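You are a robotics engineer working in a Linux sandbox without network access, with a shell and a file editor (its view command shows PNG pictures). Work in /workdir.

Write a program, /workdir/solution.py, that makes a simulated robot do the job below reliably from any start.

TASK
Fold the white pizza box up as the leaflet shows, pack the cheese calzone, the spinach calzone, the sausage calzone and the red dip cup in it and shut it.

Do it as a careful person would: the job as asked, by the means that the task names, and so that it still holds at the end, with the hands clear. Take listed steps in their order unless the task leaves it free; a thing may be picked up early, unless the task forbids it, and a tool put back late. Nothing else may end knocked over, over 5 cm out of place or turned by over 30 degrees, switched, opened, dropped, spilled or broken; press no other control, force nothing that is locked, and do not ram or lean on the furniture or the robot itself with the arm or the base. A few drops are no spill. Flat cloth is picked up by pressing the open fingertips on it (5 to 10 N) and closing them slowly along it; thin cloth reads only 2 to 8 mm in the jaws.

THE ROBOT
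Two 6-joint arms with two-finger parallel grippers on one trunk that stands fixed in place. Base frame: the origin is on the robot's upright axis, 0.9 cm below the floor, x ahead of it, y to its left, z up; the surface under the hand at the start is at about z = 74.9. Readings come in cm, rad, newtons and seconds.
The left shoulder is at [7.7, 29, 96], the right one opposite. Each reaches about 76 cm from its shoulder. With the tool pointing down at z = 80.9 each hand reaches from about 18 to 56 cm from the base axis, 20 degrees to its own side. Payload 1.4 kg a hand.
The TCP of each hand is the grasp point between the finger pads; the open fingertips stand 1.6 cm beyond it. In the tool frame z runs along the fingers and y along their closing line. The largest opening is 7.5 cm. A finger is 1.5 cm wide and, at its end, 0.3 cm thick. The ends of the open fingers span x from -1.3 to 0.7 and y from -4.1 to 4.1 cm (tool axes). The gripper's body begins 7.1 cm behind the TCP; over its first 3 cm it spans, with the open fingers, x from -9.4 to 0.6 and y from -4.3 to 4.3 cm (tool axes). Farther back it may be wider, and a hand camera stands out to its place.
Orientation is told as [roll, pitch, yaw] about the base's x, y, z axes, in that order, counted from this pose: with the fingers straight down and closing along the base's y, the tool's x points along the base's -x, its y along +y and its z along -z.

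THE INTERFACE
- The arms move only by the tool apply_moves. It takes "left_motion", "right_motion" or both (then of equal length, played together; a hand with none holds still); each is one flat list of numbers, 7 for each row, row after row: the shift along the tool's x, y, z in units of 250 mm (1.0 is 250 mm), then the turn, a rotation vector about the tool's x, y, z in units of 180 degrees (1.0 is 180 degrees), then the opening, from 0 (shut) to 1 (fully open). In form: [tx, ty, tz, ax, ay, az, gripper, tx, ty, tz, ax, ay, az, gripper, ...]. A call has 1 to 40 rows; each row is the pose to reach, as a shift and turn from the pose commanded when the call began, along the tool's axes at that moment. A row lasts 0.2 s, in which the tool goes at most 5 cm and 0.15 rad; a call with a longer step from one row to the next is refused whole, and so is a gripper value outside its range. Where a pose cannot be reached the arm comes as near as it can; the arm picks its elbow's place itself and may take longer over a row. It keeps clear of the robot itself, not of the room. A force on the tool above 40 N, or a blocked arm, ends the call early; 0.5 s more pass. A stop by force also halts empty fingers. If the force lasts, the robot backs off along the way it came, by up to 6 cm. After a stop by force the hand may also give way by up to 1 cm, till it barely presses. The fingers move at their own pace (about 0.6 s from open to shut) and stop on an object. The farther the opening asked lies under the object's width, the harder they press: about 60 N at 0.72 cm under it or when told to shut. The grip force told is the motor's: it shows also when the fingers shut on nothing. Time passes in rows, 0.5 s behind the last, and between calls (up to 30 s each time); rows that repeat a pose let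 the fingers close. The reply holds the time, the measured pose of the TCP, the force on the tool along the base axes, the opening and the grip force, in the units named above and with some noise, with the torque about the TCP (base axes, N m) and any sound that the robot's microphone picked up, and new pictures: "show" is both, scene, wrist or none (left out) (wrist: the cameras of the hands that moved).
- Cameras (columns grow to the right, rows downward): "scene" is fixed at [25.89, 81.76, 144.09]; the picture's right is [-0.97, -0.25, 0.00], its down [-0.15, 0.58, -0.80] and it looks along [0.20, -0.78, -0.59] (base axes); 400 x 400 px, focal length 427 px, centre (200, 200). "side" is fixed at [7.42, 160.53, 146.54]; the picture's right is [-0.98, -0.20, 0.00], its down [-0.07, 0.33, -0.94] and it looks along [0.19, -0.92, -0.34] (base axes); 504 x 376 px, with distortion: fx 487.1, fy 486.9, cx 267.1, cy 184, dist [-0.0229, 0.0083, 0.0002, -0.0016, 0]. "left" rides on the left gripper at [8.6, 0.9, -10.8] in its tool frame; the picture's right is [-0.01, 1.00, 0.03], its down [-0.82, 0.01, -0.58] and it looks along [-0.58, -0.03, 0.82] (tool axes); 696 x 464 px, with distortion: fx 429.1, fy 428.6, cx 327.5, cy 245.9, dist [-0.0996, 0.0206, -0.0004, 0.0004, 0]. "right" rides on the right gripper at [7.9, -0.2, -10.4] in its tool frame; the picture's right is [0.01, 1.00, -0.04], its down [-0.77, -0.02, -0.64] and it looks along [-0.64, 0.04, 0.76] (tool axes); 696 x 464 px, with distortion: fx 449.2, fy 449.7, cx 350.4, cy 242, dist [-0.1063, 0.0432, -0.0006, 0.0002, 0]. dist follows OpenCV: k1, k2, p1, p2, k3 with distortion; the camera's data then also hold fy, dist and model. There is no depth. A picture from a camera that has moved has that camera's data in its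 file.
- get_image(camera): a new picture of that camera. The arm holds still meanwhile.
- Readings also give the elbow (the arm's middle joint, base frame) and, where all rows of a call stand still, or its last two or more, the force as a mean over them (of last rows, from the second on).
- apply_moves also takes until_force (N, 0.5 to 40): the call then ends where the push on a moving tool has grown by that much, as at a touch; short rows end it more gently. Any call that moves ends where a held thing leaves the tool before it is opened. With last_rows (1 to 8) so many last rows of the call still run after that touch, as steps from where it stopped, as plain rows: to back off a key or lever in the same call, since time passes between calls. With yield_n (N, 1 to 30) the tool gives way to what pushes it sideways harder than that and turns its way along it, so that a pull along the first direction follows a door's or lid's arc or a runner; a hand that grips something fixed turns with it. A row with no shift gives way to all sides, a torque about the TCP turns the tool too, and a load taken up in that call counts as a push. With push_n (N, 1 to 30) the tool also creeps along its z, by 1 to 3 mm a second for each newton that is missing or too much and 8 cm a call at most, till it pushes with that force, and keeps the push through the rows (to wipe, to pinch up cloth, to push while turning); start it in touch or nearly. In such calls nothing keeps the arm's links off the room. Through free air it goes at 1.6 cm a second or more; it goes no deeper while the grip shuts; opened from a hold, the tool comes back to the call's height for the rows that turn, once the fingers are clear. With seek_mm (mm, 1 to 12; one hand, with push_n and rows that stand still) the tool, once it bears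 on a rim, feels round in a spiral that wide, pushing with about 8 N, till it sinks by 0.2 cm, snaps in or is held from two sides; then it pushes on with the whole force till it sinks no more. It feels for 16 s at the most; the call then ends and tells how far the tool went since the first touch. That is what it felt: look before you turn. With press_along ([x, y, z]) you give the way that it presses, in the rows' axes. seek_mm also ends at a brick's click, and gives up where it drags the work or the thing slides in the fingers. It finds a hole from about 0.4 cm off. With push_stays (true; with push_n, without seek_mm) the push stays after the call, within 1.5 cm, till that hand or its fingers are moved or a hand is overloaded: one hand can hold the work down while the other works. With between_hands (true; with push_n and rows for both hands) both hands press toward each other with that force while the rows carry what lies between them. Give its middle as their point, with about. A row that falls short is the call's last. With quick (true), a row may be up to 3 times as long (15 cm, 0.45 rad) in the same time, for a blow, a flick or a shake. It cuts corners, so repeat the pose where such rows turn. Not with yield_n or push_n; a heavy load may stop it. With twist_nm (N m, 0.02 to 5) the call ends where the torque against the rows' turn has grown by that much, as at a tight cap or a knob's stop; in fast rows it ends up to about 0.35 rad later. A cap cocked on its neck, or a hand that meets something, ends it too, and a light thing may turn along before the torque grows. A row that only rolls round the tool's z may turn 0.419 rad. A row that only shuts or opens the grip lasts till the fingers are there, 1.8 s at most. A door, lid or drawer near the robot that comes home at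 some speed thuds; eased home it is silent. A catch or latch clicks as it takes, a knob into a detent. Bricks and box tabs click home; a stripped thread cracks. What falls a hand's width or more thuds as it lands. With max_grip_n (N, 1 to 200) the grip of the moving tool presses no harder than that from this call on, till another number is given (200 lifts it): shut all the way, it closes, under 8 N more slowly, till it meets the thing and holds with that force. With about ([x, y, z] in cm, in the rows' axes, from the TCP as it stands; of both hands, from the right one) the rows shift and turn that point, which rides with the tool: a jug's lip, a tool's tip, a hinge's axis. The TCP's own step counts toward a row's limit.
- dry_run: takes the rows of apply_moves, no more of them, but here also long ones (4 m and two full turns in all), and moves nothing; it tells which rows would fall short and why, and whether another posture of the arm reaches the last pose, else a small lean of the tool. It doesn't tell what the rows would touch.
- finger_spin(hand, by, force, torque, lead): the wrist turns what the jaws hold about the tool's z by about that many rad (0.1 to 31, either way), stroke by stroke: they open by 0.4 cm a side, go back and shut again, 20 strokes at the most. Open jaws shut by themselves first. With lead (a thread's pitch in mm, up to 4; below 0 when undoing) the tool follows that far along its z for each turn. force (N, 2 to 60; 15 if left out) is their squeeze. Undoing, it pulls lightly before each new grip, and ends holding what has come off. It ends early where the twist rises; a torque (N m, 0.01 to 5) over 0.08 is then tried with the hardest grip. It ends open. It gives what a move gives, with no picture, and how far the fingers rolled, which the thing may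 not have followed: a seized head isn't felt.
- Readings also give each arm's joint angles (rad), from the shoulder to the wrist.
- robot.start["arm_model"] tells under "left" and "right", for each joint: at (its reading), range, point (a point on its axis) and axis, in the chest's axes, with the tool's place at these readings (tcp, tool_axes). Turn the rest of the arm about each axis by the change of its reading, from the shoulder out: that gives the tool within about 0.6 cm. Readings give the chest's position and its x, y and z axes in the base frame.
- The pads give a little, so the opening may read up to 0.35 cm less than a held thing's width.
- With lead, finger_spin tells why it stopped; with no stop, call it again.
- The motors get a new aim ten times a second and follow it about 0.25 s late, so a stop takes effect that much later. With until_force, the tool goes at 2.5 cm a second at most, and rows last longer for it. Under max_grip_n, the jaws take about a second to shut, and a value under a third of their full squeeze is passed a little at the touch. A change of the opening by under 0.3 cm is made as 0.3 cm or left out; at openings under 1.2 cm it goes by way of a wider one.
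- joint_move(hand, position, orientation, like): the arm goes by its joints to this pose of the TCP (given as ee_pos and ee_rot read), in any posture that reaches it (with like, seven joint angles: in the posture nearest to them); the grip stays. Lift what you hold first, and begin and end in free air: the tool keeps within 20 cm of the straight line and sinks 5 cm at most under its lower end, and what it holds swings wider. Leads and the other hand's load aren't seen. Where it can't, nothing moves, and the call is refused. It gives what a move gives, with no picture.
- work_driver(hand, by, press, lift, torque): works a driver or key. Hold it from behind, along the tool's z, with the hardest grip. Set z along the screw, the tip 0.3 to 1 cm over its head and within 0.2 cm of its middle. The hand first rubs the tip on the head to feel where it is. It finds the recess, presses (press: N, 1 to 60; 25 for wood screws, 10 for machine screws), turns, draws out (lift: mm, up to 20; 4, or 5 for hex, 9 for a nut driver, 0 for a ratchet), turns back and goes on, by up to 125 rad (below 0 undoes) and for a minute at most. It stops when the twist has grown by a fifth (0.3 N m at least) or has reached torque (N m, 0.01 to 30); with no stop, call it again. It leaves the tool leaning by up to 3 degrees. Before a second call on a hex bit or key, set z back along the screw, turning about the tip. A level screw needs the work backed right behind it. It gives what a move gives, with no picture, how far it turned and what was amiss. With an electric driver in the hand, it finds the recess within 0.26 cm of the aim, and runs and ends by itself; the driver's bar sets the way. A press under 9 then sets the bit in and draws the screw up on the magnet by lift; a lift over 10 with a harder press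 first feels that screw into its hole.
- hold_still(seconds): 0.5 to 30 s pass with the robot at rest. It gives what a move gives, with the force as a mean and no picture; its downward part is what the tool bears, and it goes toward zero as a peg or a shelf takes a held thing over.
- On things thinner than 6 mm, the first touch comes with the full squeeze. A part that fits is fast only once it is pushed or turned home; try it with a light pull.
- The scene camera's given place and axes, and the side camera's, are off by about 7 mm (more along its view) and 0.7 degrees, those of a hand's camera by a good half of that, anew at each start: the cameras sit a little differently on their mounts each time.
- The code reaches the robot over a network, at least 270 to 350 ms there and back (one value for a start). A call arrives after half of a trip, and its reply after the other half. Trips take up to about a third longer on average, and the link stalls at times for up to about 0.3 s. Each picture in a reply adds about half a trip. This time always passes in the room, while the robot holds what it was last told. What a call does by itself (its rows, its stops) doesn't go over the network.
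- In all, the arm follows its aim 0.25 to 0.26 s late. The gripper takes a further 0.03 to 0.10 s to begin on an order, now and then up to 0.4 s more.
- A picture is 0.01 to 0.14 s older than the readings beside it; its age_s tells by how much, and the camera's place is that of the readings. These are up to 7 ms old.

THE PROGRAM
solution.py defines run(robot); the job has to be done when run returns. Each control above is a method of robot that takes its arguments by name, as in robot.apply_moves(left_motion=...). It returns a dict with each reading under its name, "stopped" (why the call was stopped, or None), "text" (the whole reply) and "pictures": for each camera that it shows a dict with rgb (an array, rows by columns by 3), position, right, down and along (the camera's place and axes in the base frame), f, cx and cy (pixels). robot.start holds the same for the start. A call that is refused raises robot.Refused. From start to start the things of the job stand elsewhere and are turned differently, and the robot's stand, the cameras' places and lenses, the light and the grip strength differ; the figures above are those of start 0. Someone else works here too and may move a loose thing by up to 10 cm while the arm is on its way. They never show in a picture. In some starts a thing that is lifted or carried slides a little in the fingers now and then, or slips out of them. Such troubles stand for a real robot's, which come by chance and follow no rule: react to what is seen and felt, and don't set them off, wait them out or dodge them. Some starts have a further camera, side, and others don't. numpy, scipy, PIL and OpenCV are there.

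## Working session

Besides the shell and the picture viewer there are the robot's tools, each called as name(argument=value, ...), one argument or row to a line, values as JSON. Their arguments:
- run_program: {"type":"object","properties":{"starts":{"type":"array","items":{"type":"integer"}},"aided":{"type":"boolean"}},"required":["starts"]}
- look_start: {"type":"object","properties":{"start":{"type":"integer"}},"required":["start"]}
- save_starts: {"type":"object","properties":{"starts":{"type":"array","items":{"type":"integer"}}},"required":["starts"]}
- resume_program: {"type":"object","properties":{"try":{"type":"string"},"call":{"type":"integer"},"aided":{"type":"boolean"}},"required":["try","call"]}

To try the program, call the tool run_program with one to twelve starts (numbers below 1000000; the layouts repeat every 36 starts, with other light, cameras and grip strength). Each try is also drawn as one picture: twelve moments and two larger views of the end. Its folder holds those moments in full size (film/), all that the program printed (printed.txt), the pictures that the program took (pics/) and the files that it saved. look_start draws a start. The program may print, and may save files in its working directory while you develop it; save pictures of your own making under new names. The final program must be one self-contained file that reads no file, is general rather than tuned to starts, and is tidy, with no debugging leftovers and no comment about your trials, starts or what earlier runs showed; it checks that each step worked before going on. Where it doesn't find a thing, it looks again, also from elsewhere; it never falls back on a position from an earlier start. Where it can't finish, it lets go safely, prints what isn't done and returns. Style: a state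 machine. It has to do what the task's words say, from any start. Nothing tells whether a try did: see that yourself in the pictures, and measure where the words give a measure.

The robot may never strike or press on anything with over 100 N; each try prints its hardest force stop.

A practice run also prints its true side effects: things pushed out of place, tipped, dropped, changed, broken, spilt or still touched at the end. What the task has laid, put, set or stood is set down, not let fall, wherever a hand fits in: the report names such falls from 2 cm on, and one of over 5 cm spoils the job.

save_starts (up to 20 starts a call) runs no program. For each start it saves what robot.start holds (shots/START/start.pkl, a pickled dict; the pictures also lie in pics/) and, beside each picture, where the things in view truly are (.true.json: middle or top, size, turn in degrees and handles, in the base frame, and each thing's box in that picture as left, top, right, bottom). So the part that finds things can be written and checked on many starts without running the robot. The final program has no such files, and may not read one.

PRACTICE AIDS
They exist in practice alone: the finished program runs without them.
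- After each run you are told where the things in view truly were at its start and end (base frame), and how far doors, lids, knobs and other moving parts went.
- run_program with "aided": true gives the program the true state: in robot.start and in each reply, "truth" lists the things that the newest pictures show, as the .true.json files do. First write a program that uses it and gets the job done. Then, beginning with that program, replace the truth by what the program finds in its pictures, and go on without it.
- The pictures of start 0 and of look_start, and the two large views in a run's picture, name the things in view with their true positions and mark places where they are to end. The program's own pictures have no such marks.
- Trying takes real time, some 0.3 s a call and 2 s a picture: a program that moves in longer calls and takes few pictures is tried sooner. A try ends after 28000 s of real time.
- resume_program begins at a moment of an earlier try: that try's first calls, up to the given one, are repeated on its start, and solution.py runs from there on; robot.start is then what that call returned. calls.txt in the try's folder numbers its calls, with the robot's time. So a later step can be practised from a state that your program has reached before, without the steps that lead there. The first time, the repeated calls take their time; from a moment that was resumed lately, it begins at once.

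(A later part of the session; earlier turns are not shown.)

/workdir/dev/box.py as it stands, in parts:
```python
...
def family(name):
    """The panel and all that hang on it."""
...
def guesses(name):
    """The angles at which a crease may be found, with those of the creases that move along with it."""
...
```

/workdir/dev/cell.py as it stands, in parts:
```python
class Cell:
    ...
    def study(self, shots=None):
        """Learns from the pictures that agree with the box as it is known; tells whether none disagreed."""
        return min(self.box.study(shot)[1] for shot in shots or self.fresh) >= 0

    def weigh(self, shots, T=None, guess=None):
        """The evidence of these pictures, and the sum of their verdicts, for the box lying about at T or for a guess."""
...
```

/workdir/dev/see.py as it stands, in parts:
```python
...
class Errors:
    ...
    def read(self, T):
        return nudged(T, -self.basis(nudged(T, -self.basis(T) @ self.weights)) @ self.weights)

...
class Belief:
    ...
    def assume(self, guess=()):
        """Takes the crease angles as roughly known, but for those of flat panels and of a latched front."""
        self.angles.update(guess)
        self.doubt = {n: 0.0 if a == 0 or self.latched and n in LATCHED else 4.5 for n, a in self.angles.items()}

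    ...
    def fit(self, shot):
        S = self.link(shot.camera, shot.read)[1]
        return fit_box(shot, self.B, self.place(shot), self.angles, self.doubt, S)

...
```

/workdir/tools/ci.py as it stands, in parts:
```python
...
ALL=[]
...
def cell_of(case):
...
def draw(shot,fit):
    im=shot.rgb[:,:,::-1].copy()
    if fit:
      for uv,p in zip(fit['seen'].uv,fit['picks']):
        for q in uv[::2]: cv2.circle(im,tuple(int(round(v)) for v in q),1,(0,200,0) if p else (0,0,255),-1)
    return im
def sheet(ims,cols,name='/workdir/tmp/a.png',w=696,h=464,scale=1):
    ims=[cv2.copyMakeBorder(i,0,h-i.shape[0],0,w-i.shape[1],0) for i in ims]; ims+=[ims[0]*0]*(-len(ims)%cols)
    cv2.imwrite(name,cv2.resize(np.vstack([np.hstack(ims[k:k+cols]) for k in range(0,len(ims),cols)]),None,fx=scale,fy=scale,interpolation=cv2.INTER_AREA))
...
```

run_program(
  starts=[1,5,9,12,15,22],
  aided=true,
)

```text
start 1: the program ran to its end; ended at 1956 s after 612 calls; force stops 0; side effects: none; picture: runs/082_start1/film.png
truly, at the start (base frame, cm): white pizza box middle [44.6, 11.2, 73.4], turned 159.0 degrees; cheese calzone middle [59.7, -37.8, 74.3], turned -35.0 degrees; white pizza box inside top [44.6, 11.1, 73.6], turned 159.0 degrees; spinach calzone middle [69.2, 30.2, 74.3], turned 45.0 degrees; sausage calzone middle [31.9, 38.5, 74.3], turned 71.0 degrees; red dip cup middle [30.1, -39.9, 74.6], turned -95.0 degrees; white pizza box right side middle [32.6, 15.8, 73.4], turned to 0.0 degrees (shut 90.0, open 0.0); white pizza box right back ear middle [28.0, 3.4, 73.4], turned to 0.0 degrees (shut 90.0, open 0.0); white pizza box right front ear middle [37.3, 28.2, 73.4], turned to -0.0 degrees (shut 90.0, open 0.0); white pizza box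 back wall middle [39.9, -1.2, 73.4], turned to -0.0 degrees (shut 90.0, open 0.0); filling hopper middle [50.7, -71.5, 76.5], turned 84.0 degrees; white pizza box lid flap middle [31.1, -24.8, 73.4], turned to 0.0 degrees (shut 90.0, open 0.0); white pizza box front wall middle [49.3, 23.7, 73.4], turned to -0.0 degrees (shut 90.0, open 0.0); white pizza box wall top middle [50.4, 26.5, 73.4], turned to -0.0 degrees (shut 90.0, open 0.0); white pizza box right lid wing middle [24.2, -9.4, 73.4], turned to 0.0 degrees (shut 90.0, open 0.0); white pizza box inner wall middle [51.4, 29.3, 73.4], turned to 0.0 degrees (shut 90.0, open 0.0)
truly, at the end (base frame, cm): white pizza box middle [40.2, 15.1, 73.5], turned 168.0 degrees; cheese calzone middle [59.7, -37.8, 74.3], turned -35.0 degrees; white pizza box inside top [40.2, 15.0, 73.6], turned 168.0 degrees; spinach calzone middle [69.2, 30.2, 74.3], turned 45.0 degrees; sausage calzone middle [31.9, 38.5, 74.3], turned 71.0 degrees; red dip cup middle [30.1, -39.9, 74.6], turned -95.0 degrees; white pizza box right front ear middle [35.3, 26.8, 76.1], turned to 89.6 degrees (shut 90.0, open 0.0); white pizza box wall top middle [42.4, 25.3, 78.8], turned to 88.4 degrees (shut 90.0, open 0.0); white pizza box front wall middle [42.5, 25.6, 76.1], turned to 89.5 degrees (shut 90.0, open 0.0); white pizza box lid flap middle [32.2, -22.5, 73.5], turned to 0.1 degrees (shut 90.0, open 0.0); white pizza box inner wall middle [42.3, 24.9, 76.2], turned to 90.9 degrees (shut 90.0, open 0.0); white pizza box right side middle [30.3, 17.3, 76.1], turned to 89.1 degrees (shut 90.0, open 0.0); white pizza box left front ear middle [49.5, 23.7, 76.1], turned to 89.6 degrees (shut 90.0, open 0.0); white pizza box right lid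 wing middle [25.3, -8.8, 75.6], turned to 91.9 degrees (shut 90.0, open 0.0); filling hopper middle [50.7, -71.5, 76.5], turned 84.0 degrees; white pizza box lid middle [34.8, -10.4, 73.4], turned to 0.0 degrees (shut 90.0, open 0.0)
truly, parts that move: white pizza box right side turns from 90 (shut) to 0 (open) degrees: 0 at the start, 0 to 161.4 on the way, 89.1 at the end; white pizza box right back ear turns from 90 (shut) to 0 (open) degrees: 0 at the start, -78.9 to 163.6 on the way, 85.7 at the end; white pizza box right front ear turns from 90 (shut) to 0 (open) degrees: -0 at the start, -78.9 to 162 on the way, 89.6 at the end; white pizza box back wall turns from 90 (shut) to 0 (open) degrees: -0 at the start, -0.1 to 0.7 on the way, -0 at the end; white pizza box lid flap turns from 90 (shut) to 0 (open) degrees: 0 at the start, 0 to 0.1 on the way, 0.1 at the end; white pizza box front wall turns from 90 (shut) to 0 (open) degrees: -0 at the start, -2.6 to 90.5 on the way, 89.5 at the end; white pizza box wall top turns from 90 (shut) to 0 (open) degrees: -0 at the start, -0.4 to 90.3 on the way, 88.4 at the end; white pizza box right lid wing turns from 90 (shut) to 0 (open) degrees: 0 at the start, 0 to 172 on the way, 91.9 at the end
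Not done: fold the lid's wings and flap, pack the food, shut the lid, check the shut box. Last trouble: it did not work in several tries.
[612] END FLAPS faults 0 cpu 186

start 5: the program ran to its end; ended at 2007 s after 641 calls; force stops 0; side effects: none; picture: runs/082_start5/film.png
truly, at the start (base frame, cm): white pizza box middle [33.0, 17.0, 75.0], turned -177.0 degrees; cheese calzone middle [51.8, 42.2, 75.9], turned -169.0 degrees; white pizza box inside top [33.0, 16.8, 75.2], turned -177.0 degrees; spinach calzone middle [38.9, -45.2, 75.9], turned 125.0 degrees; sausage calzone middle [24.7, 43.5, 75.9], turned 169.0 degrees; red dip cup middle [41.9, -27.5, 76.2], turned -160.0 degrees; white pizza box right lid wing middle [22.6, -10.1, 75.0], turned to 0.0 degrees (shut 90.0, open 0.0); white pizza box front wall middle [32.3, 30.3, 75.0], turned to -0.0 degrees (shut 90.0, open 0.0); white pizza box lid middle [34.3, -9.1, 75.0], turned to 0.0 degrees (shut 90.0, open 0.0); white pizza box right back ear middle [20.9, 3.1, 75.0], turned to 0.0 degrees (shut 90.0, open 0.0); white pizza box wall top middle [32.2, 33.2, 75.0], turned to -0.0 degrees (shut 90.0, open 0.0); white pizza box back wall middle [33.7, 3.6, 75.0], turned to -0.0 degrees (shut 90.0, open 0.0); white pizza box inner wall middle [32.0, 36.2, 75.0], turned to 0.0 degrees (shut 90.0, open 0.0); white pizza box right side middle [20.2, 16.3, 75.0], turned to 0.0 degrees (shut 90.0, open 0.0); white pizza box left side middle [45.8, 17.6, 75.0], turned to 0.0 degrees (shut 90.0, open 0.0); white pizza box right front ear middle [19.5, 29.5, 75.0], turned to -0.0 degrees (shut 90.0, open 0.0)
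truly, at the end (base frame, cm): white pizza box middle [43.1, 15.3, 75.0], turned 178.0 degrees; cheese calzone middle [47.9, 12.3, 76.2], turned 87.0 degrees; white pizza box inside top [43.1, 15.1, 75.2], turned 178.0 degrees; spinach calzone middle [38.3, 18.5, 76.2], turned -77.0 degrees; sausage calzone middle [21.7, 43.4, 75.9], turned 129.0 degrees; red dip cup middle [38.4, 9.8, 76.5], turned -165.0 degrees; white pizza box wall top middle [43.5, 25.6, 80.4], turned to 87.8 degrees (shut 90.0, open 0.0); white pizza box front wall middle [43.5, 26.0, 77.7], turned to 89.5 degrees (shut 90.0, open 0.0); white pizza box inner wall middle [43.5, 25.3, 77.8], turned to 91.4 degrees (shut 90.0, open 0.0); white pizza box lid flap middle [41.6, -21.1, 77.3], turned to 85.6 degrees (shut 90.0, open 0.0); white pizza box right side middle [32.9, 15.7, 77.7], turned to 89.1 degrees (shut 90.0, open 0.0); white pizza box left front ear middle [50.7, 25.3, 77.7], turned to 89.6 degrees (shut 90.0, open 0.0); white pizza box right lid wing middle [32.1, -10.8, 77.2], turned to 84.3 degrees (shut 90.0, open 0.0); filling hopper middle [59.4, -62.2, 78.1], turned 94.0 degrees; white pizza box lid middle [42.0, -10.8, 75.0], turned to -0.0 degrees (shut 90.0, open 0.0); white pizza box left side middle [53.2, 14.9, 77.7], turned to 89.1 degrees (shut 90.0, open 0.0)
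truly, parts that move: white pizza box right lid wing turns from 90 (shut) to 0 (open) degrees: 0 at the start, 0 to 160.7 on the way, 84.3 at the end; white pizza box front wall turns from 90 (shut) to 0 (open) degrees: -0 at the start, -0.4 to 90.6 on the way, 89.5 at the end; white pizza box lid turns from 90 (shut) to 0 (open) degrees: 0 at the start, -0.1 to 0.7 on the way, -0 at the end; white pizza box right back ear turns from 90 (shut) to 0 (open) degrees: 0 at the start, -52.1 to 167.9 on the way, 87.9 at the end; white pizza box wall top turns from 90 (shut) to 0 (open) degrees: -0 at the start, -0 to 89.5 on the way, 87.8 at the end; white pizza box back wall turns from 90 (shut) to 0 (open) degrees: -0 at the start, -5.3 to 0.6 on the way, 0 at the end; white pizza box inner wall turns from 90 (shut) to 0 (open) degrees: 0 at the start, 0 to 123.7 on the way, 91.4 at the end; white pizza box right side turns from 90 (shut) to 0 (open) degrees: 0 at the start, 0 to 152.8 on the way, 89.1 at the end
[641] END PACK faults 3 cpu 155

start 9: the program ran to its end; ended at 1921 s after 636 calls; force stops 0; side effects: sausage calzone was let fall 2 cm into its place; picture: runs/082_start9/film.png
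truly, at the start (base frame, cm): white pizza box middle [47.8, 8.8, 75.0], turned 174.0 degrees; cheese calzone middle [28.6, 37.2, 75.9], turned 103.0 degrees; white pizza box inside top [47.8, 8.7, 75.2], turned 174.0 degrees; spinach calzone middle [31.0, 51.5, 75.9], turned -177.0 degrees; sausage calzone middle [48.7, -47.2, 75.9], turned -160.0 degrees; red dip cup middle [33.2, -33.5, 76.2], turned 53.0 degrees; white pizza box right side middle [35.0, 10.1, 75.0], turned to 0.0 degrees (shut 90.0, open 0.0); white pizza box right back ear middle [33.8, -3.1, 75.0], turned to 0.0 degrees (shut 90.0, open 0.0); white pizza box right lid wing middle [33.5, -16.4, 75.0], turned to 0.0 degrees (shut 90.0, open 0.0); white pizza box right front ear middle [36.3, 23.3, 75.0], turned to -0.0 degrees (shut 90.0, open 0.0); white pizza box back wall middle [46.5, -4.4, 75.0], turned to -0.0 degrees (shut 90.0, open 0.0); white pizza box lid middle [45.3, -17.2, 75.0], turned to 0.0 degrees (shut 90.0, open 0.0); white pizza box front wall middle [49.1, 22.1, 75.0], turned to -0.0 degrees (shut 90.0, open 0.0); white pizza box wall top middle [49.4, 25.1, 75.0], turned to -0.0 degrees (shut 90.0, open 0.0); white pizza box inner wall middle [49.6, 28.0, 75.0], turned to 0.0 degrees (shut 90.0, open 0.0); white pizza box lid flap middle [44.1, -29.5, 75.0], turned to 0.0 degrees (shut 90.0, open 0.0)
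truly, at the end (base frame, cm): white pizza box middle [43.4, 14.5, 75.0], turned 178.0 degrees; cheese calzone middle [39.6, 9.0, 76.2], turned 6.0 degrees; white pizza box inside top [43.4, 14.4, 75.2], turned 178.0 degrees; spinach calzone middle [38.2, 17.6, 76.2], turned 88.0 degrees; sausage calzone middle [48.9, -20.0, 80.6], turned -116.0 degrees; red dip cup middle [47.9, 8.6, 76.5], turned 141.0 degrees; white pizza box right front ear middle [36.6, 25.2, 77.7], turned to 89.6 degrees (shut 90.0, open 0.0); white pizza box wall top middle [43.8, 24.9, 80.3], turned to 91.5 degrees (shut 90.0, open 0.0); white pizza box front wall middle [43.8, 25.2, 77.7], turned to 89.5 degrees (shut 90.0, open 0.0); white pizza box inner wall middle [43.8, 24.5, 77.7], turned to 87.7 degrees (shut 90.0, open 0.0); white pizza box lid flap middle [41.8, -21.9, 77.2], turned to 84.2 degrees (shut 90.0, open 0.0); filling hopper middle [51.4, -59.4, 78.1], turned 64.0 degrees; white pizza box right side middle [33.2, 15.0, 77.7], turned to 89.3 degrees (shut 90.0, open 0.0); white pizza box left front ear middle [51.0, 24.5, 77.7], turned to 89.6 degrees (shut 90.0, open 0.0); white pizza box right lid wing middle [32.7, -11.5, 77.1], turned to 93.0 degrees (shut 90.0, open 0.0); white pizza box lid middle [42.2, -11.6, 75.0], turned to -0.0 degrees (shut 90.0, open 0.0)
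truly, parts that move: white pizza box right side turns from 90 (shut) to 0 (open) degrees: 0 at the start, 0 to 160.1 on the way, 89.3 at the end; white pizza box right back ear turns from 90 (shut) to 0 (open) degrees: 0 at the start, -74.4 to 170.1 on the way, 89.2 at the end; white pizza box right lid wing turns from 90 (shut) to 0 (open) degrees: 0 at the start, 0 to 172 on the way, 93 at the end; white pizza box right front ear turns from 90 (shut) to 0 (open) degrees: -0 at the start, -74.4 to 152.8 on the way, 89.6 at the end; white pizza box back wall turns from 90 (shut) to 0 (open) degrees: -0 at the start, -0.4 to 1.9 on the way, -0 at the end; white pizza box lid turns from 90 (shut) to 0 (open) degrees: 0 at the start, 0 to 0.6 on the way, -0 at the end; white pizza box front wall turns from 90 (shut) to 0 (open) degrees: -0 at the start, -8.9 to 90.6 on the way, 89.5 at the end; white pizza box wall top turns from 90 (shut) to 0 (open) degrees: -0 at the start, -0.4 to 93.3 on the way, 91.5 at the end
[636] END PACK faults 3 cpu 140

start 12: the program ran to its end; ended at 2177 s after 696 calls; force stops 1, the hardest at 40 N; side effects: none; picture: runs/082_start12/film.png
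truly, at the start (base frame, cm): white pizza box middle [38.2, 0.2, 74.5], turned 161.0 degrees; cheese calzone middle [32.9, -48.0, 75.4], turned 39.0 degrees; white pizza box inside top [38.2, 0.1, 74.7], turned 161.0 degrees; spinach calzone middle [47.1, 36.2, 75.4], turned -89.0 degrees; sausage calzone middle [70.1, 27.4, 75.4], turned -158.0 degrees; red dip cup middle [45.0, -43.1, 75.7], turned -61.0 degrees; filling hopper middle [40.9, -70.9, 77.6], turned 83.0 degrees; white pizza box lid flap middle [25.4, -36.0, 74.5], turned to 0.0 degrees (shut 90.0, open 0.0); white pizza box left lid wing middle [40.5, -28.7, 74.5], turned to 0.0 degrees (shut 90.0, open 0.0); yellow finger guard middle [49.1, -80.1, 77.5], turned 62.0 degrees; white pizza box lid middle [29.5, -24.4, 74.5], turned to 0.0 degrees (shut 90.0, open 0.0); white pizza box right front ear middle [30.6, 17.0, 74.5], turned to -0.0 degrees (shut 90.0, open 0.0); slotted block middle [50.8, -81.1, 75.3], turned 62.0 degrees; yellow finger guard middle [52.6, -82.0, 77.5], turned 62.0 degrees; white pizza box inner wall middle [44.7, 18.4, 74.5], turned to 0.0 degrees (shut 90.0, open 0.0); white pizza box right lid wing middle [18.3, -20.8, 74.5], turned to 0.0 degrees (shut 90.0, open 0.0)
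truly, at the end (base frame, cm): white pizza box middle [38.6, 15.1, 74.5], turned -163.0 degrees; cheese calzone middle [44.5, 12.0, 75.7], turned 105.0 degrees; white pizza box inside top [38.6, 14.9, 74.7], turned -163.0 degrees; spinach calzone middle [32.6, 16.7, 75.7], turned -73.0 degrees; sausage calzone middle [40.2, 20.3, 75.7], turned -163.0 degrees; red dip cup middle [35.4, 8.2, 76.0], turned 14.0 degrees; white pizza box wall top middle [35.6, 25.0, 79.9], turned to 88.8 degrees (shut 90.0, open 0.0); white pizza box front wall middle [35.5, 25.3, 77.2], turned to 89.5 degrees (shut 90.0, open 0.0); white pizza box right front ear middle [28.7, 22.9, 77.2], turned to 89.6 degrees (shut 90.0, open 0.0); white pizza box inner wall middle [35.7, 24.7, 77.3], turned to 90.4 degrees (shut 90.0, open 0.0); white pizza box left front ear middle [42.6, 27.1, 77.2], turned to 89.6 degrees (shut 90.0, open 0.0); white pizza box lid flap middle [48.1, -16.9, 86.9], turned to 85.8 degrees (shut 90.0, open 0.0); filling hopper middle [40.9, -70.9, 77.6], turned 83.0 degrees; white pizza box right lid wing middle [36.1, -11.0, 82.9], turned to 86.3 degrees (shut 90.0, open 0.0); white pizza box right side middle [28.8, 12.2, 77.2], turned to 89.1 degrees (shut 90.0, open 0.0); white pizza box left side middle [48.3, 18.0, 77.2], turned to 89.2 degrees (shut 90.0, open 0.0)
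truly, parts that move: white pizza box lid flap turns from 90 (shut) to 0 (open) degrees: 0 at the start, 0 to 163.7 on the way, 85.8 at the end; white pizza box left lid wing turns from 90 (shut) to 0 (open) degrees: 0 at the start, 0 to 172 on the way, 92.5 at the end; white pizza box lid turns from 90 (shut) to 0 (open) degrees: 0 at the start, -3.6 to 10.4 on the way, -2.5 at the end; white pizza box right front ear turns from 90 (shut) to 0 (open) degrees: -0 at the start, -74.1 to 155.5 on the way, 89.6 at the end; white pizza box inner wall turns from 90 (shut) to 0 (open) degrees: 0 at the start, 0 to 126.6 on the way, 90.4 at the end; white pizza box right lid wing turns from 90 (shut) to 0 (open) degrees: 0 at the start, 0 to 165.1 on the way, 86.3 at the end; white pizza box back wall turns from 90 (shut) to 0 (open) degrees: -0 at the start, -0.6 to 90.5 on the way, 25.5 at the end; white pizza box left back ear turns from 90 (shut) to 0 (open) degrees: 0 at the start, -10.5 to 165.4 on the way, 87.7 at the end
[696] END SHUT faults 3 cpu 192

start 15: the program ran to its end; ended at 1973 s after 618 calls; force stops 0; side effects: none; picture: runs/082_start15/film.png
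truly, at the start (base frame, cm): white pizza box middle [43.3, 8.7, 73.8], turned -155.0 degrees; cheese calzone middle [51.0, 50.4, 74.6], turned 96.0 degrees; white pizza box inside top [43.4, 8.6, 73.9], turned -155.0 degrees; spinach calzone middle [46.3, -35.0, 74.6], turned -2.0 degrees; sausage calzone middle [41.3, 47.8, 74.6], turned -18.0 degrees; red dip cup middle [28.8, -19.1, 74.9], turned 60.0 degrees; white pizza box right side middle [31.7, 3.3, 73.8], turned to 0.0 degrees (shut 90.0, open 0.0); white pizza box inner wall middle [35.2, 26.2, 73.8], turned to 0.0 degrees (shut 90.0, open 0.0); white pizza box wall top middle [36.4, 23.5, 73.8], turned to -0.0 degrees (shut 90.0, open 0.0); white pizza box right back ear middle [37.3, -8.7, 73.8], turned to 0.0 degrees (shut 90.0, open 0.0); white pizza box front wall middle [37.7, 20.8, 73.8], turned to -0.0 degrees (shut 90.0, open 0.0); white pizza box right front ear middle [26.1, 15.3, 73.8], turned to -0.0 degrees (shut 90.0, open 0.0); white pizza box left front ear middle [49.3, 26.1, 73.8], turned to -0.0 degrees (shut 90.0, open 0.0); white pizza box back wall middle [49.0, -3.4, 73.8], turned to -0.0 degrees (shut 90.0, open 0.0); white pizza box right lid wing middle [43.8, -20.3, 73.8], turned to 0.0 degrees (shut 90.0, open 0.0); white pizza box left side middle [54.9, 14.1, 73.8], turned to 0.0 degrees (shut 90.0, open 0.0)
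truly, at the end (base frame, cm): white pizza box middle [45.4, 26.1, 73.8], turned 173.0 degrees; cheese calzone middle [40.4, 29.5, 74.9], turned -99.0 degrees; white pizza box inside top [45.4, 26.0, 73.9], turned 173.0 degrees; spinach calzone middle [49.9, 23.2, 74.9], turned 63.0 degrees; sausage calzone middle [41.0, 19.8, 74.9], turned -6.0 degrees; red dip cup middle [50.3, 30.7, 75.2], turned -157.0 degrees; white pizza box right front ear middle [39.5, 37.3, 76.5], turned to 89.6 degrees (shut 90.0, open 0.0); white pizza box right side middle [35.3, 27.4, 76.4], turned to 89.1 degrees (shut 90.0, open 0.0); white pizza box wall top middle [46.7, 36.4, 79.1], turned to 89.0 degrees (shut 90.0, open 0.0); white pizza box front wall middle [46.7, 36.7, 76.4], turned to 89.5 degrees (shut 90.0, open 0.0); white pizza box inner wall middle [46.6, 36.0, 76.5], turned to 90.2 degrees (shut 90.0, open 0.0); white pizza box left front ear middle [53.9, 35.5, 76.5], turned to 89.6 degrees (shut 90.0, open 0.0); white pizza box right back ear middle [36.9, 16.7, 76.5], turned to 87.9 degrees (shut 90.0, open 0.0); white pizza box left side middle [55.5, 24.8, 76.4], turned to 89.1 degrees (shut 90.0, open 0.0); white pizza box back wall middle [43.8, 13.3, 75.2], turned to 32.5 degrees (shut 90.0, open 0.0); white pizza box right lid wing middle [32.9, 4.9, 84.3], turned to 89.6 degrees (shut 90.0, open 0.0)
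truly, parts that move: white pizza box right side turns from 90 (shut) to 0 (open) degrees: 0 at the start, 0 to 160.1 on the way, 89.1 at the end; white pizza box inner wall turns from 90 (shut) to 0 (open) degrees: 0 at the start, 0 to 125.7 on the way, 90.2 at the end; white pizza box wall top turns from 90 (shut) to 0 (open) degrees: -0 at the start, -0 to 90.7 on the way, 89 at the end; white pizza box right back ear turns from 90 (shut) to 0 (open) degrees: 0 at the start, -74.6 to 166.9 on the way, 87.9 at the end; white pizza box front wall turns from 90 (shut) to 0 (open) degrees: -0 at the start, -0.1 to 90.6 on the way, 89.5 at the end; white pizza box right front ear turns from 90 (shut) to 0 (open) degrees: -0 at the start, -74.6 to 156.5 on the way, 89.6 at the end; white pizza box left front ear turns from 90 (shut) to 0 (open) degrees: -0 at the start, -63.8 to 152.8 on the way, 89.6 at the end; white pizza box back wall turns from 90 (shut) to 0 (open) degrees: -0 at the start, -0.2 to 90.5 on the way, 32.5 at the end
[618] END SHUT faults 3 cpu 186

start 22: the program ran to its end; ended at 2009 s after 647 calls; force stops 0; side effects: none; picture: runs/082_start22/film.png
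truly, at the start (base frame, cm): white pizza box middle [41.6, 22.0, 73.5], turned -177.0 degrees; cheese calzone middle [31.1, -35.8, 74.4], turned 66.0 degrees; white pizza box inside top [41.6, 21.9, 73.7], turned -177.0 degrees; spinach calzone middle [27.0, 52.6, 74.4], turned 132.0 degrees; sausage calzone middle [55.5, 52.8, 74.4], turned 137.0 degrees; red dip cup middle [32.7, -17.6, 74.7], turned -81.0 degrees; white pizza box right front ear middle [28.2, 34.7, 73.5], turned to -0.0 degrees (shut 90.0, open 0.0); white pizza box right lid wing middle [31.0, -5.0, 73.5], turned to 0.0 degrees (shut 90.0, open 0.0); white pizza box right back ear middle [29.4, 8.2, 73.5], turned to 0.0 degrees (shut 90.0, open 0.0); white pizza box right side middle [28.8, 21.5, 73.5], turned to 0.0 degrees (shut 90.0, open 0.0); white pizza box front wall middle [41.0, 35.4, 73.5], turned to -0.0 degrees (shut 90.0, open 0.0); white pizza box wall top middle [40.8, 38.3, 73.5], turned to -0.0 degrees (shut 90.0, open 0.0); white pizza box inner wall middle [40.7, 41.3, 73.5], turned to 0.0 degrees (shut 90.0, open 0.0); white pizza box lid middle [42.8, -4.1, 73.5], turned to 0.0 degrees (shut 90.0, open 0.0); white pizza box back wall middle [42.2, 8.7, 73.5], turned to -0.0 degrees (shut 90.0, open 0.0); white pizza box lid flap middle [43.3, -16.4, 73.5], turned to 0.0 degrees (shut 90.0, open 0.0)
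truly, at the end (base frame, cm): white pizza box middle [42.9, 26.0, 73.5], turned -178.0 degrees; cheese calzone middle [37.7, 28.8, 74.7], turned 94.0 degrees; white pizza box inside top [42.9, 25.8, 73.7], turned -178.0 degrees; spinach calzone middle [39.5, 20.0, 74.7], turned 2.0 degrees; sausage calzone middle [47.9, 22.2, 74.7], turned 94.0 degrees; red dip cup middle [47.6, 30.9, 75.0], turned -48.0 degrees; white pizza box right front ear middle [35.3, 36.0, 76.2], turned to 89.6 degrees (shut 90.0, open 0.0); white pizza box wall top middle [42.5, 36.3, 78.8], turned to 88.3 degrees (shut 90.0, open 0.0); white pizza box front wall middle [42.5, 36.7, 76.2], turned to 89.5 degrees (shut 90.0, open 0.0); white pizza box inner wall middle [42.5, 36.0, 76.2], turned to 90.9 degrees (shut 90.0, open 0.0); white pizza box right side middle [32.8, 25.6, 76.2], turned to 89.1 degrees (shut 90.0, open 0.0); white pizza box left front ear middle [49.8, 36.6, 76.2], turned to 89.6 degrees (shut 90.0, open 0.0); white pizza box right back ear middle [36.1, 15.3, 76.2], turned to 87.8 degrees (shut 90.0, open 0.0); white pizza box left side middle [53.1, 26.4, 76.2], turned to 89.2 degrees (shut 90.0, open 0.0); white pizza box back wall middle [43.5, 13.0, 74.8], turned to 30.0 degrees (shut 90.0, open 0.0); white pizza box left back ear middle [50.6, 16.1, 76.2], turned to 93.2 degrees (shut 90.0, open 0.0)
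truly, parts that move: white pizza box right front ear turns from 90 (shut) to 0 (open) degrees: -0 at the start, -74.9 to 151.9 on the way, 89.6 at the end; white pizza box right lid wing turns from 90 (shut) to 0 (open) degrees: 0 at the start, 0 to 164.3 on the way, 85.4 at the end; white pizza box right back ear turns from 90 (shut) to 0 (open) degrees: 0 at the start, -74.8 to 167.5 on the way, 87.8 at the end; white pizza box right side turns from 90 (shut) to 0 (open) degrees: 0 at the start, 0 to 160.2 on the way, 89.1 at the end; white pizza box front wall turns from 90 (shut) to 0 (open) degrees: -0 at the start, -0.1 to 90.7 on the way, 89.5 at the end; white pizza box wall top turns from 90 (shut) to 0 (open) degrees: -0 at the start, -0 to 90.1 on the way, 88.3 at the end; white pizza box inner wall turns from 90 (shut) to 0 (open) degrees: 0 at the start, -0.1 to 124.6 on the way, 90.9 at the end; white pizza box lid turns from 90 (shut) to 0 (open) degrees: 0 at the start, -3.7 to 10.2 on the way, -1.7 at the end
[647] END SHUT faults 3 cpu 186
```

```bash
cd /workdir; ./ln 082 'Roll|Latch|MISREAD|FAULT|heard|Lid|CHECK|ERROR|Sweep s' 150
```

```text
== 082_start1
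[69] 33 Sweep s+ l(0,1,3,-20,-20) r(-6,8,30,90,225) v0.66 sw170/22 ^161 s+=97(97) be+=-45(-47) | 44.9 11.5 160 e0.1,-0.2,0
[123] 90 Sweep s- l(-40,1,3,-10,-10) r(0,4,30,45,135) v0.46 sw169/19 ^144 s-=86(87) be-=-9(-9) | 39.0 8.7 178 e0.1,0.4,-0
[328]   heard click, click
[337]   MISREAD front=90(65) rim=89(30) fe-=90(77)
[337] 301 Roll front l(10,1,5) r(0,4,30,90,270) v0.50 sw174/7 sw254/4 ^90 front=90(90) rim=89(86) inner=91(94) s+=89(89) s-=89(89) fe+=90(90) fe-=90(9
== 082_start12
[75] 47 Sweep s- r(40,-1,0,-10,-10) l(6,-4,30,270,225) v0.62 sw170/13 ^140 s-=83(83) be-=-1(0) | 35.3 0.8 162 e-0.2,0.3,0
[124]   MISREAD be+=-36(0)
[124] 101 Sweep s+ l(40,-1,0,-10,-10) r(0,8,30,45,180) v0.46 sw172/9 ^160 s+=90(91) be+=-36(-36) | 44.0 6.8 176 e0.2,0.1,-1
[152] 133 Sweep s- l(-30,1,0,-3,-5) r(0,8,42,45,135) v0.42 sw184/7 ^140 s-=83(85) be-=-1(0) | 39.1 6.7 179 e0.0,0.3,-1
[357]   heard click, click
[362] 315 Roll front l(0,1,5) r(0,1,42,90,270) v0.47 sw177/7 sw257/6 ^92 front=90(48) rim=89(0) inner=90(14) s+=89(88) s-=89(82) fe+=90(81) fe-=90(80)
[362] FAULT FRONT left arm: joint 4 at its end (1 is at the shoulder)
[588] 572 LiftLid lid r(1,29,1,-20,0) l(-30,1) v0.65 ^7 back=6(3) lid=-4(0) flap=86(82) w+=86(87) w-=93(93) be+=91(90) be-=87(87) | 43.2 14.9 177 e-0.
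[599] 588 ShutLid lid r(30,-1,0,11.5) l(0,1) v0.83 ^0 back=6(3) lid=-4(0) flap=86(82) w+=86(87) w-=93(93) be+=91(90) be-=87(87) | 43.2 14.8 177 e-0.1,
[599] FAULT SHUT right arm: stopped in row 6 (right hand): the force on the tool passed its limit at 40 N (the readings are fro
[629] 613 LiftLid lid r(1,26,1,-20,0) l(-30,1) v0.43 ^8 back=7(0) lid=-4(0) flap=86(83) w+=86(83) w-=93(88) be+=91(89) be-=87(85) | 43.2 14.7 177 e0.0
[653] 638 LiftLid lid r(1,29,1,0,10) l(0,1) v0.54 ^7 back=8(6) lid=-3(0) flap=86(88) w+=86(89) w-=93(93) be+=91(89) be-=87(86) | 39.4 1.2 178 e0.3,0.5
[684]   MISREAD back=26(64) lid=-2(55)
[684] 653 ShutLid lid r(10,-1,4,13) l(-20,1) v0.86 ^10 back=26(26) lid=-2(-2) flap=86(86) w+=86(89) w-=92(92) be+=91(89) be-=88(87) | 39.4 1.1 178 e-0
[684] FAULT SHUT the box does not look as it should
== 082_start15
[83] 58 Sweep s- l(-30,1,0,-10,-10) r(6,4,30,45,135) v0.67 sw170/11 ^158 s-=91(91) be-=-34(-35) | 42.6 7.9 208 e-0.7,0.1,-0
[115] 91 Sweep s+ l(40,-1,0,-10,-10) r(0,8,30,45,180) v0.46 sw172/10 ^160 s+=90(90) be+=-36(-36) | 44.9 15.3 192 e-0.5,-0.1,0
[298]   heard click, click
[307] 257 Roll front l(10,1,5) r(6,4,30,90,270) v0.57 sw171/8 sw253/7 ^91 front=90(90) rim=89(86) inner=90(94) s+=89(89) s-=89(89) fe+=90(90) fe-=90(9
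[505] FAULT PACK the calzone is not between the fingers
[565] 549 LiftLid lid r(1,29,1,-20,0) l(-20,1) v0.65 ^7 back=6(4) lid=-4(0) flap=86(82) w+=90(92) w-=93(94) be+=87(91) be-=85(84) | 42.9 14.6 179 e-0.
[595]   MISREAD front=90(14) rim=89(3) inner=90(9) back=32(88) lid=2(66)
[595] 565 ShutLid lid r(20,-1,-4,13) l(-10,1) v0.84 ^16 back=32(32) lid=2(2) flap=86(82) w+=90(92) w-=93(93) be+=88(90) be-=85(85) | 43.0 14.4 179 e2.
[595] FAULT SHUT the box does not look as it should
[607] FAULT RECOVER the box is not in sight
[618] FAULT RECOVER the box is not in sight
== 082_start22
[49]   MISREAD s+=14(0)
[79] 49 Sweep s- l(-20,-1,-3,-3,-5) r(6,8,15,45,315) v0.55 sw171/16 ^142 s-=84(83) be-=-4(0) | 41.1 22.1 185 e-0.3,0.0,-1
[102] 79 Sweep s- l(-30,1,0,-3,-5) r(6,4,30,45,315) v0.49 sw185/9 ^142 s-=84(83) be-=-5(0) | 41.3 22.4 185 e-0.3,-0.0,-1
[121] 102 Sweep s+ r(-40,1,6,-3,-5) l(0,0,42,315,180) v0.31 sw171/5 ^46 s+=21(20) be+=0(0) | 43.1 22.5 187 e-0.3,0.1,-0
[146] 121 Sweep s+ r(-40,1,0,-10,-10) l(0,-8,30,315,180) v0.42 sw176/9 ^160 s+=90(90) be+=-36(-35) | 43.6 22.6 188 e-0.4,-0.1,-0
[318]   heard click, click
[327] 289 Roll front l(0,1,5) r(0,4,30,90,270) v0.34 sw179/7 sw258/5 ^91 front=90(90) rim=88(86) inner=91(94) s+=89(89) s-=89(89) fe+=90(90) fe-=90(90
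[580] 564 LiftLid lid r(1,29,1,-20,0) l(-20,1) v0.65 ^6 back=6(4) lid=-4(0) flap=74(71) w+=86(87) w-=93(94) be+=87(91) be-=94(93) | 42.8 14.8 180 e-0.
[610]   MISREAD back=30(51) lid=-2(11) w+=85(97)
[610] 580 ShutLid lid r(30,-1,0,11.5) l(-10,1) v0.83 ^10 back=30(30) lid=-2(-2) flap=74(71) w+=85(85) w-=93(94) be+=88(90) be-=93(94) | 43.8 18.5 186 
[613] 610 ShutLid lid r(30,-1,-4,10) l(-10,1) v0.65 ^0 back=30(30) lid=-2(-2) flap=74(71) w+=85(85) w-=93(94) be+=88(90) be-=93(94) | 43.8 18.5 186 e-
[613] FAULT SHUT the box has moved
[625] FAULT SHUT a calzone is out of reach
[636] FAULT SHUT a calzone is out of reach
== 082_start5
[72] 45 Sweep s- l(-40,1,0,-10,-10) r(0,8,42,90,315) v0.45 sw179/13 ^138 s-=80(79) be-=-1(0) | 31.6 17.9 185 e0.1,-0.2,0
[91] 72 Sweep s- l(-30,-1,0,-10,-10) r(0,8,42,90,315) v0.41 sw177/5 ^140 s-=82(82) be-=-1(0) | 31.8 18.6 185 e0.1,-0.1,1
[145] 115 Sweep s+ l(20,1,-3,-10,-10) r(-6,4,30,90,270) v0.47 sw161/16 ^153 s+=91(90) be+=-28(-27) | 40.7 15.1 162 e-0.1,-0.3,-0
[359]   heard click, click
[368] 315 Roll front l(0,1,5) r(0,4,30,90,270) v0.51 sw172/7 sw259/8 ^91 front=90(90) rim=88(86) inner=91(94) s+=89(89) s-=89(89) fe+=90(90) fe-=90(90
[578] FAULT PACK left arm: stopped in row 4 (left hand): the held thing left the tool; the commanded pose is now the measured o
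[609] FAULT PACK left arm: stopped in row 7 (left hand): the held thing left the tool; the commanded pose is now the measured o
[629] FAULT PACK left arm: stopped in row 8 (left hand): the held thing left the tool; the commanded pose is now the measured o
== 082_start9
[78] 56 Sweep s+ r(-40,1,0,-20,-20) l(-6,-4,30,270,270) v0.60 sw176/8 ^160 s+=89(88) be+=-36(-36) | 45.0 11.5 177 e0.3,0.2,0
[90] FAULT SIDES the calzone is not between the fingers
[152] 124 Sweep s- l(-40,1,-3,-10,-10) r(6,8,30,90,135) v0.52 sw182/14 ^138 s-=79(79) be-=-1(0) | 36.7 12.6 180 e0.1,0.3,0
[180] 152 Sweep s- l(-30,-1,0,-10,-10) r(0,8,30,45,135) v0.49 sw176/12 ^151 s-=90(90) be-=-24(-25) | 37.3 13.1 180 e0.1,0.4,0
[188] FAULT EARS left arm: stopped in row 10 (left hand): the held thing left the tool; the commanded pose is now the measured 
[414]   heard click, click
[423]   MISREAD front=90(55) rim=92(22) inner=88(67) fe+=90(80) fe-=90(75)
[423] 364 Roll front l(-10,1,5) r(0,4,30,90,270) v0.24 sw179/8 sw253/5 ^91 front=90(90) rim=92(86) inner=88(94) s+=90(89) s-=90(89) fe+=90(90) fe-=90(
[623] FAULT PACK right arm: stopped in row 12 (right hand): the held thing left the tool; the commanded pose is now the measure
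[636]   MISREAD be-=76(103)
```

```bash
cd /workdir && f(){ python3 tools/lg.py $1 $2 $3 back lid flap wing+ wing- | sed 's/through<//; s/line<//; s/ w0.0 g[0-9]*//' | cut -c1-100; }; f 082_start15 570 592; f 082_start22 592 606; f 082_start12 593 599
```

```text
570 l bear<press -0.8,-0.9,-0.1 F -1,-2,16 box 0.0,0.0 -0  6 -4 86 90 93 
571 r go<approach 3.8,38.2,7.2 F 1,0,2 box 0.0,0.0 -0  6 -4 86 90 93 
572 r get_under 3.6,38.4,2.4 F -0,-1,2 box 0.0,0.0 -0  6 -4 86 90 93 
573 r touch_down 3.6,38.4,-0.0 F 2,0,5 box 0.0,0.0 -0  6 -4 86 90 93 
574 r bear<touch_down 3.6,38.4,-0.0 F 1,-1,6 box 0.0,0.0 -0  6 -4 86 90 93 
575 r nudge 4.1,36.1,-0.0 F 0,10,2 box 0.0,0.0 -0  6 -4 86 90 93 
576 r follow 3.3,9.8,17.9 F 4,5,-2 box -0.4,-0.8 2  6 10 86 90 93 
577 l rise 0.5,-4.1,8.2 F 0,-0,-3 box -0.4,-0.8 2  6 10 86 90 93 
578 l go<work -0.4,-14.7,7.6 F 4,3,0 box -0.4,-0.8 2  6 9 86 90 93 
579 r follow 3.1,-1.3,9.2 F 6,8,1 box -1.3,-10.9 -11  90 9 86 90 93 
580 l tuck -0.2,-7.8,8.1 F -5,-2,-2 box -1.3,-10.9 -11  90 8 86 90 93 
581 r follow 3.3,-1.2,8.5 F 5,8,1 box -1.4,-10.9 -11  90 8 86 90 93 
582 l tuck -0.4,-7.8,7.6 F -1,-0,2 box -1.4,-10.9 -11  90 8 86 90 93 
583 r follow 3.6,-0.9,6.2 F 5,8,1 box -1.4,-10.9 -11  90 10 86 90 93 
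584 l tuck -0.3,-7.8,6.8 F -0,-1,2 box -1.4,-10.9 -11  90 10 86 90 93 
585 r follow 3.4,-0.9,6.1 F 5,9,2 box -1.4,-11.0 -11  90 11 86 90 93 
586 l tuck -0.7,-14.0,7.1 F 6,2,1 box -1.4,-11.0 -11  90 11 86 90 93 
587 r follow 3.3,-1.2,5.9 F 3,6,3 box -1.5,-11.2 -11  90 11 86 90 93 
588 r follow 3.9,-1.0,3.6 F 3,5,1 box -1.5,-11.3 -11  90 14 86 90 93 
589 r follow 3.8,-1.1,3.8 F 1,2,-2 box -1.5,-11.3 -11  90 14 86 90 93 
590 r bear<work 4.6,0.3,1.3 F 0,2,1 box -1.5,-11.3 -11  90 16 86 90 93 
591 r follow 3.8,2.1,14.7 F -4,-5,1 box -1.6,-11.7 -11  90 8 86 90 93 
592 l rise -0.6,-13.9,14.0 F 0,1,-2 box -1.6,-11.7 -11  74 8 86 90 93 
592 l rise 0.6,-3.2,8.5 F 1,-0,-2 box -0.4,-0.7 3  83 10 74 86 93 
593 l go<work -0.5,-14.7,7.7 F -1,-1,1 box -0.4,-0.7 3  84 9 74 86 93 
594 r follow -1.0,0.2,9.0 F 4,7,0 box -0.3,-10.4 4  90 9 74 85 93 
595 l tuck -0.3,-7.7,8.3 F -5,-3,-1 box -0.3,-10.4 4  90 8 74 85 93 
596 r follow -1.0,0.1,8.8 F 4,7,1 box -0.3,-10.4 4  90 9 74 85 93 
597 l tuck -0.2,-7.6,7.8 F 0,-0,2 box -0.3,-10.4 4  90 9 74 85 93 
598 r follow 0.1,1.4,5.5 F 4,9,2 box -0.3,-10.4 4  90 9 74 85 93 
599 l tuck -0.4,-7.7,7.0 F -0,-1,3 box -0.3,-10.4 4  90 9 74 85 93 
600 r follow 0.1,1.0,4.6 F 4,7,1 box -0.4,-11.0 4  90 8 74 85 93 
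601 l tuck -0.3,-14.2,7.2 F 4,2,1 box -0.4,-11.0 4  90 8 74 85 93 
602 r follow -0.0,0.7,4.9 F -0,2,-2 box -0.4,-11.2 3  90 8 74 85 93 
603 r follow 0.2,0.8,3.7 F 5,7,0 box -0.4,-11.4 3  90 10 74 85 93 
604 r follow 0.1,0.8,3.8 F -1,2,-2 box -0.4,-11.4 3  90 10 74 85 93 
605 r bear<work 1.7,2.8,1.0 F 2,1,1 box -0.4,-11.4 3  90 10 74 85 93 
606 r follow -0.3,3.5,13.7 F -4,-3,-1 box -0.4,-11.6 2  90 5 74 85 93 
593 l bear<press 1.4,0.5,0.0 F 0,-2,16 box 0.0,0.0 -0  6 -4 86 86 93 
594 r go<approach -0.0,38.8,7.0 F -0,1,3 box 0.0,0.0 -0  6 -4 86 86 93 
595 r get_under -0.2,38.8,2.2 F 0,1,1 box 0.0,0.0 -0  6 -4 86 86 93 
596 r touch_down -0.0,38.7,0.0 F 7,5,10 box 0.0,0.0 -0  6 -4 86 86 93 
597 r bear<touch_down -0.1,38.7,-0.0 F 1,2,4 box 0.0,0.0 -0  6 -4 86 86 93 
598 r nudge -0.0,37.9,0.4 F 0,-0,0 box 0.0,-0.1 -0  6 -4 86 86 93 stopped in row 6 (right hand): the
599 l resume<line 1.4,0.5,0.0 F -1,-2,15 box 0.0,-0.1 -0  6 -4 86 86 93 
```

```bash
cd /workdir && awk '/^class ShutLid/,0' old/dev_c/lid.py | sed -n '/def work/,$p' | cut -c1-150 | head -60
```

```text
    def work(self, arm, key, plan):
        cell, helper = self.cell, arm.other
        tucked, ready = plan.help.poses[:2]
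        self.approach(arm, plan.work.poses[0], 0)
        arm.line([cell.B @ self.pose(key, self.start, out) for out in (4, 0)])
        self.follow(arm, key, self.start, 135)
        helper.jaws(4, max_grip_n=200)
        helper.line([above(helper.pose(), 3), shift(*3 * Z - 7 * cell.B[:3, 1]) @ helper.pose()])
        helper.line(cell.B @ ready, width=0)
        helper.settle(0.3)
        self.follow(arm, key, 135, 167)
        cell.ang.update(back=90, lid=75)
        arm.bear(-3 * Z, rows=2)
        helper.line(cell.B @ tucked, step=0.5)
        self.follow(arm, key, 170, 174, step=0.4, push=-3 * Z)
        helper.line(cell.B @ ready)
        for angle in (177, 180, 183):
            arm.accept()
            self.follow(arm, key, angle - 3, angle, step=0.4, push=-4 * Z)
        arm.bear(-15 * Z)
        down = apply(inv(cell.B) @ arm.pose(), TIP)[2] < 6.4
        arm.accept()
        self.follow(arm, key, 180, 140)
        cell.ang.update(self.SHUT if down else {"back": 84, "lid": 62})

    def review(self, shots=None):
        guesses = [(0, 0), (20, 0), (35, 5), (50, 15), (65, 30), (80, 45), (84, 62), (88, 76)]
        self.cell.choose([self.SHUT] + [dict(zip(self.SHUT, guess)) for guess in guesses], shots)
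```

```bash
cd /workdir && cat > tmp/i2.py <<'E'
GLOB='08[12]'
exec(open('/workdir/tools/ci.py').read())
ims=[]
for c in ALL:
    if c['names']!=['front']: continue
    cell,S=cell_of(c); cell.box.assume(); G=guesses('front')
    ev=[cell.weigh(S,guess=g)[0] for g in G]; k=1+np.argmax(ev[1:])
    print(c['id'],[round(c['tru'][n]) for n in family('front')],'latched',round(ev[0]),'other',round(ev[k]),list(G[k].values()))
    if c['tru']['rim']>70 and ev[k]>ev[0] and len(ims)<4:
        for g in (G[0],G[k]):
            b=copy.deepcopy(cell.box); b.assume(g); b.study(S[0]); b.study(S[1]); ims+=[draw(s,b.fit(s)) for s in S]
sheet(ims,2,scale=0.8)
E
python3 tmp/i2.py
```

```text
81.1:285 [52, 39, 70] latched 208 other 396 [56, 22.5, 67.5]
81.1:311 [52, 21, 72] latched 152 other 371 [56, 17.5, 52.5]
81.12:290 [52, 37, 73] latched 31 other 209 [42, 27.5, 82.5]
81.12:314 [51, 10, 74] latched 111 other 244 [56, 17.5, 52.5]
81.12:369 [12, 10, 74] latched -97 other 165 [0, 22.5, 67.5]
81.15:301 [52, 1, 53] latched 119 other 318 [28, 12.5, 37.5]
81.15:334 [53, 1, 53] latched 93 other 314 [28, 12.5, 37.5]
81.22:310 [52, 1, 46] latched 158 other 415 [42, 12.5, 37.5]
81.26:359 [52, 36, 72] latched 31 other 369 [56, 27.5, 82.5]
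81.26:400 [52, 33, 73] latched 182 other 408 [56, 27.5, 82.5]
81.5:301 [52, 3, 53] latched 156 other 409 [56, 12.5, 37.5]
81.7:345 [90, 74, 105] latched 80 other 79 [56, 27.5, 82.5]
81.9:309 [51, 1, 57] latched 92 other 366 [28, 12.5, 37.5]
82.1:337 [90, 89, 91] latched 335 other 344 [56, 27.5, 82.5]
82.12:375 [90, 89, 90] latched 375 other 358 [56, 27.5, 82.5]
82.15:307 [90, 89, 90] latched 258 other 200 [56, 27.5, 82.5]
82.22:327 [90, 88, 91] latched 333 other 293 [56, 27.5, 82.5]
82.5:368 [90, 88, 91] latched 307 other 239 [42, 27.5, 82.5]
82.9:423 [90, 92, 88] latched 128 other 163 [56, 22.5, 67.5]
```

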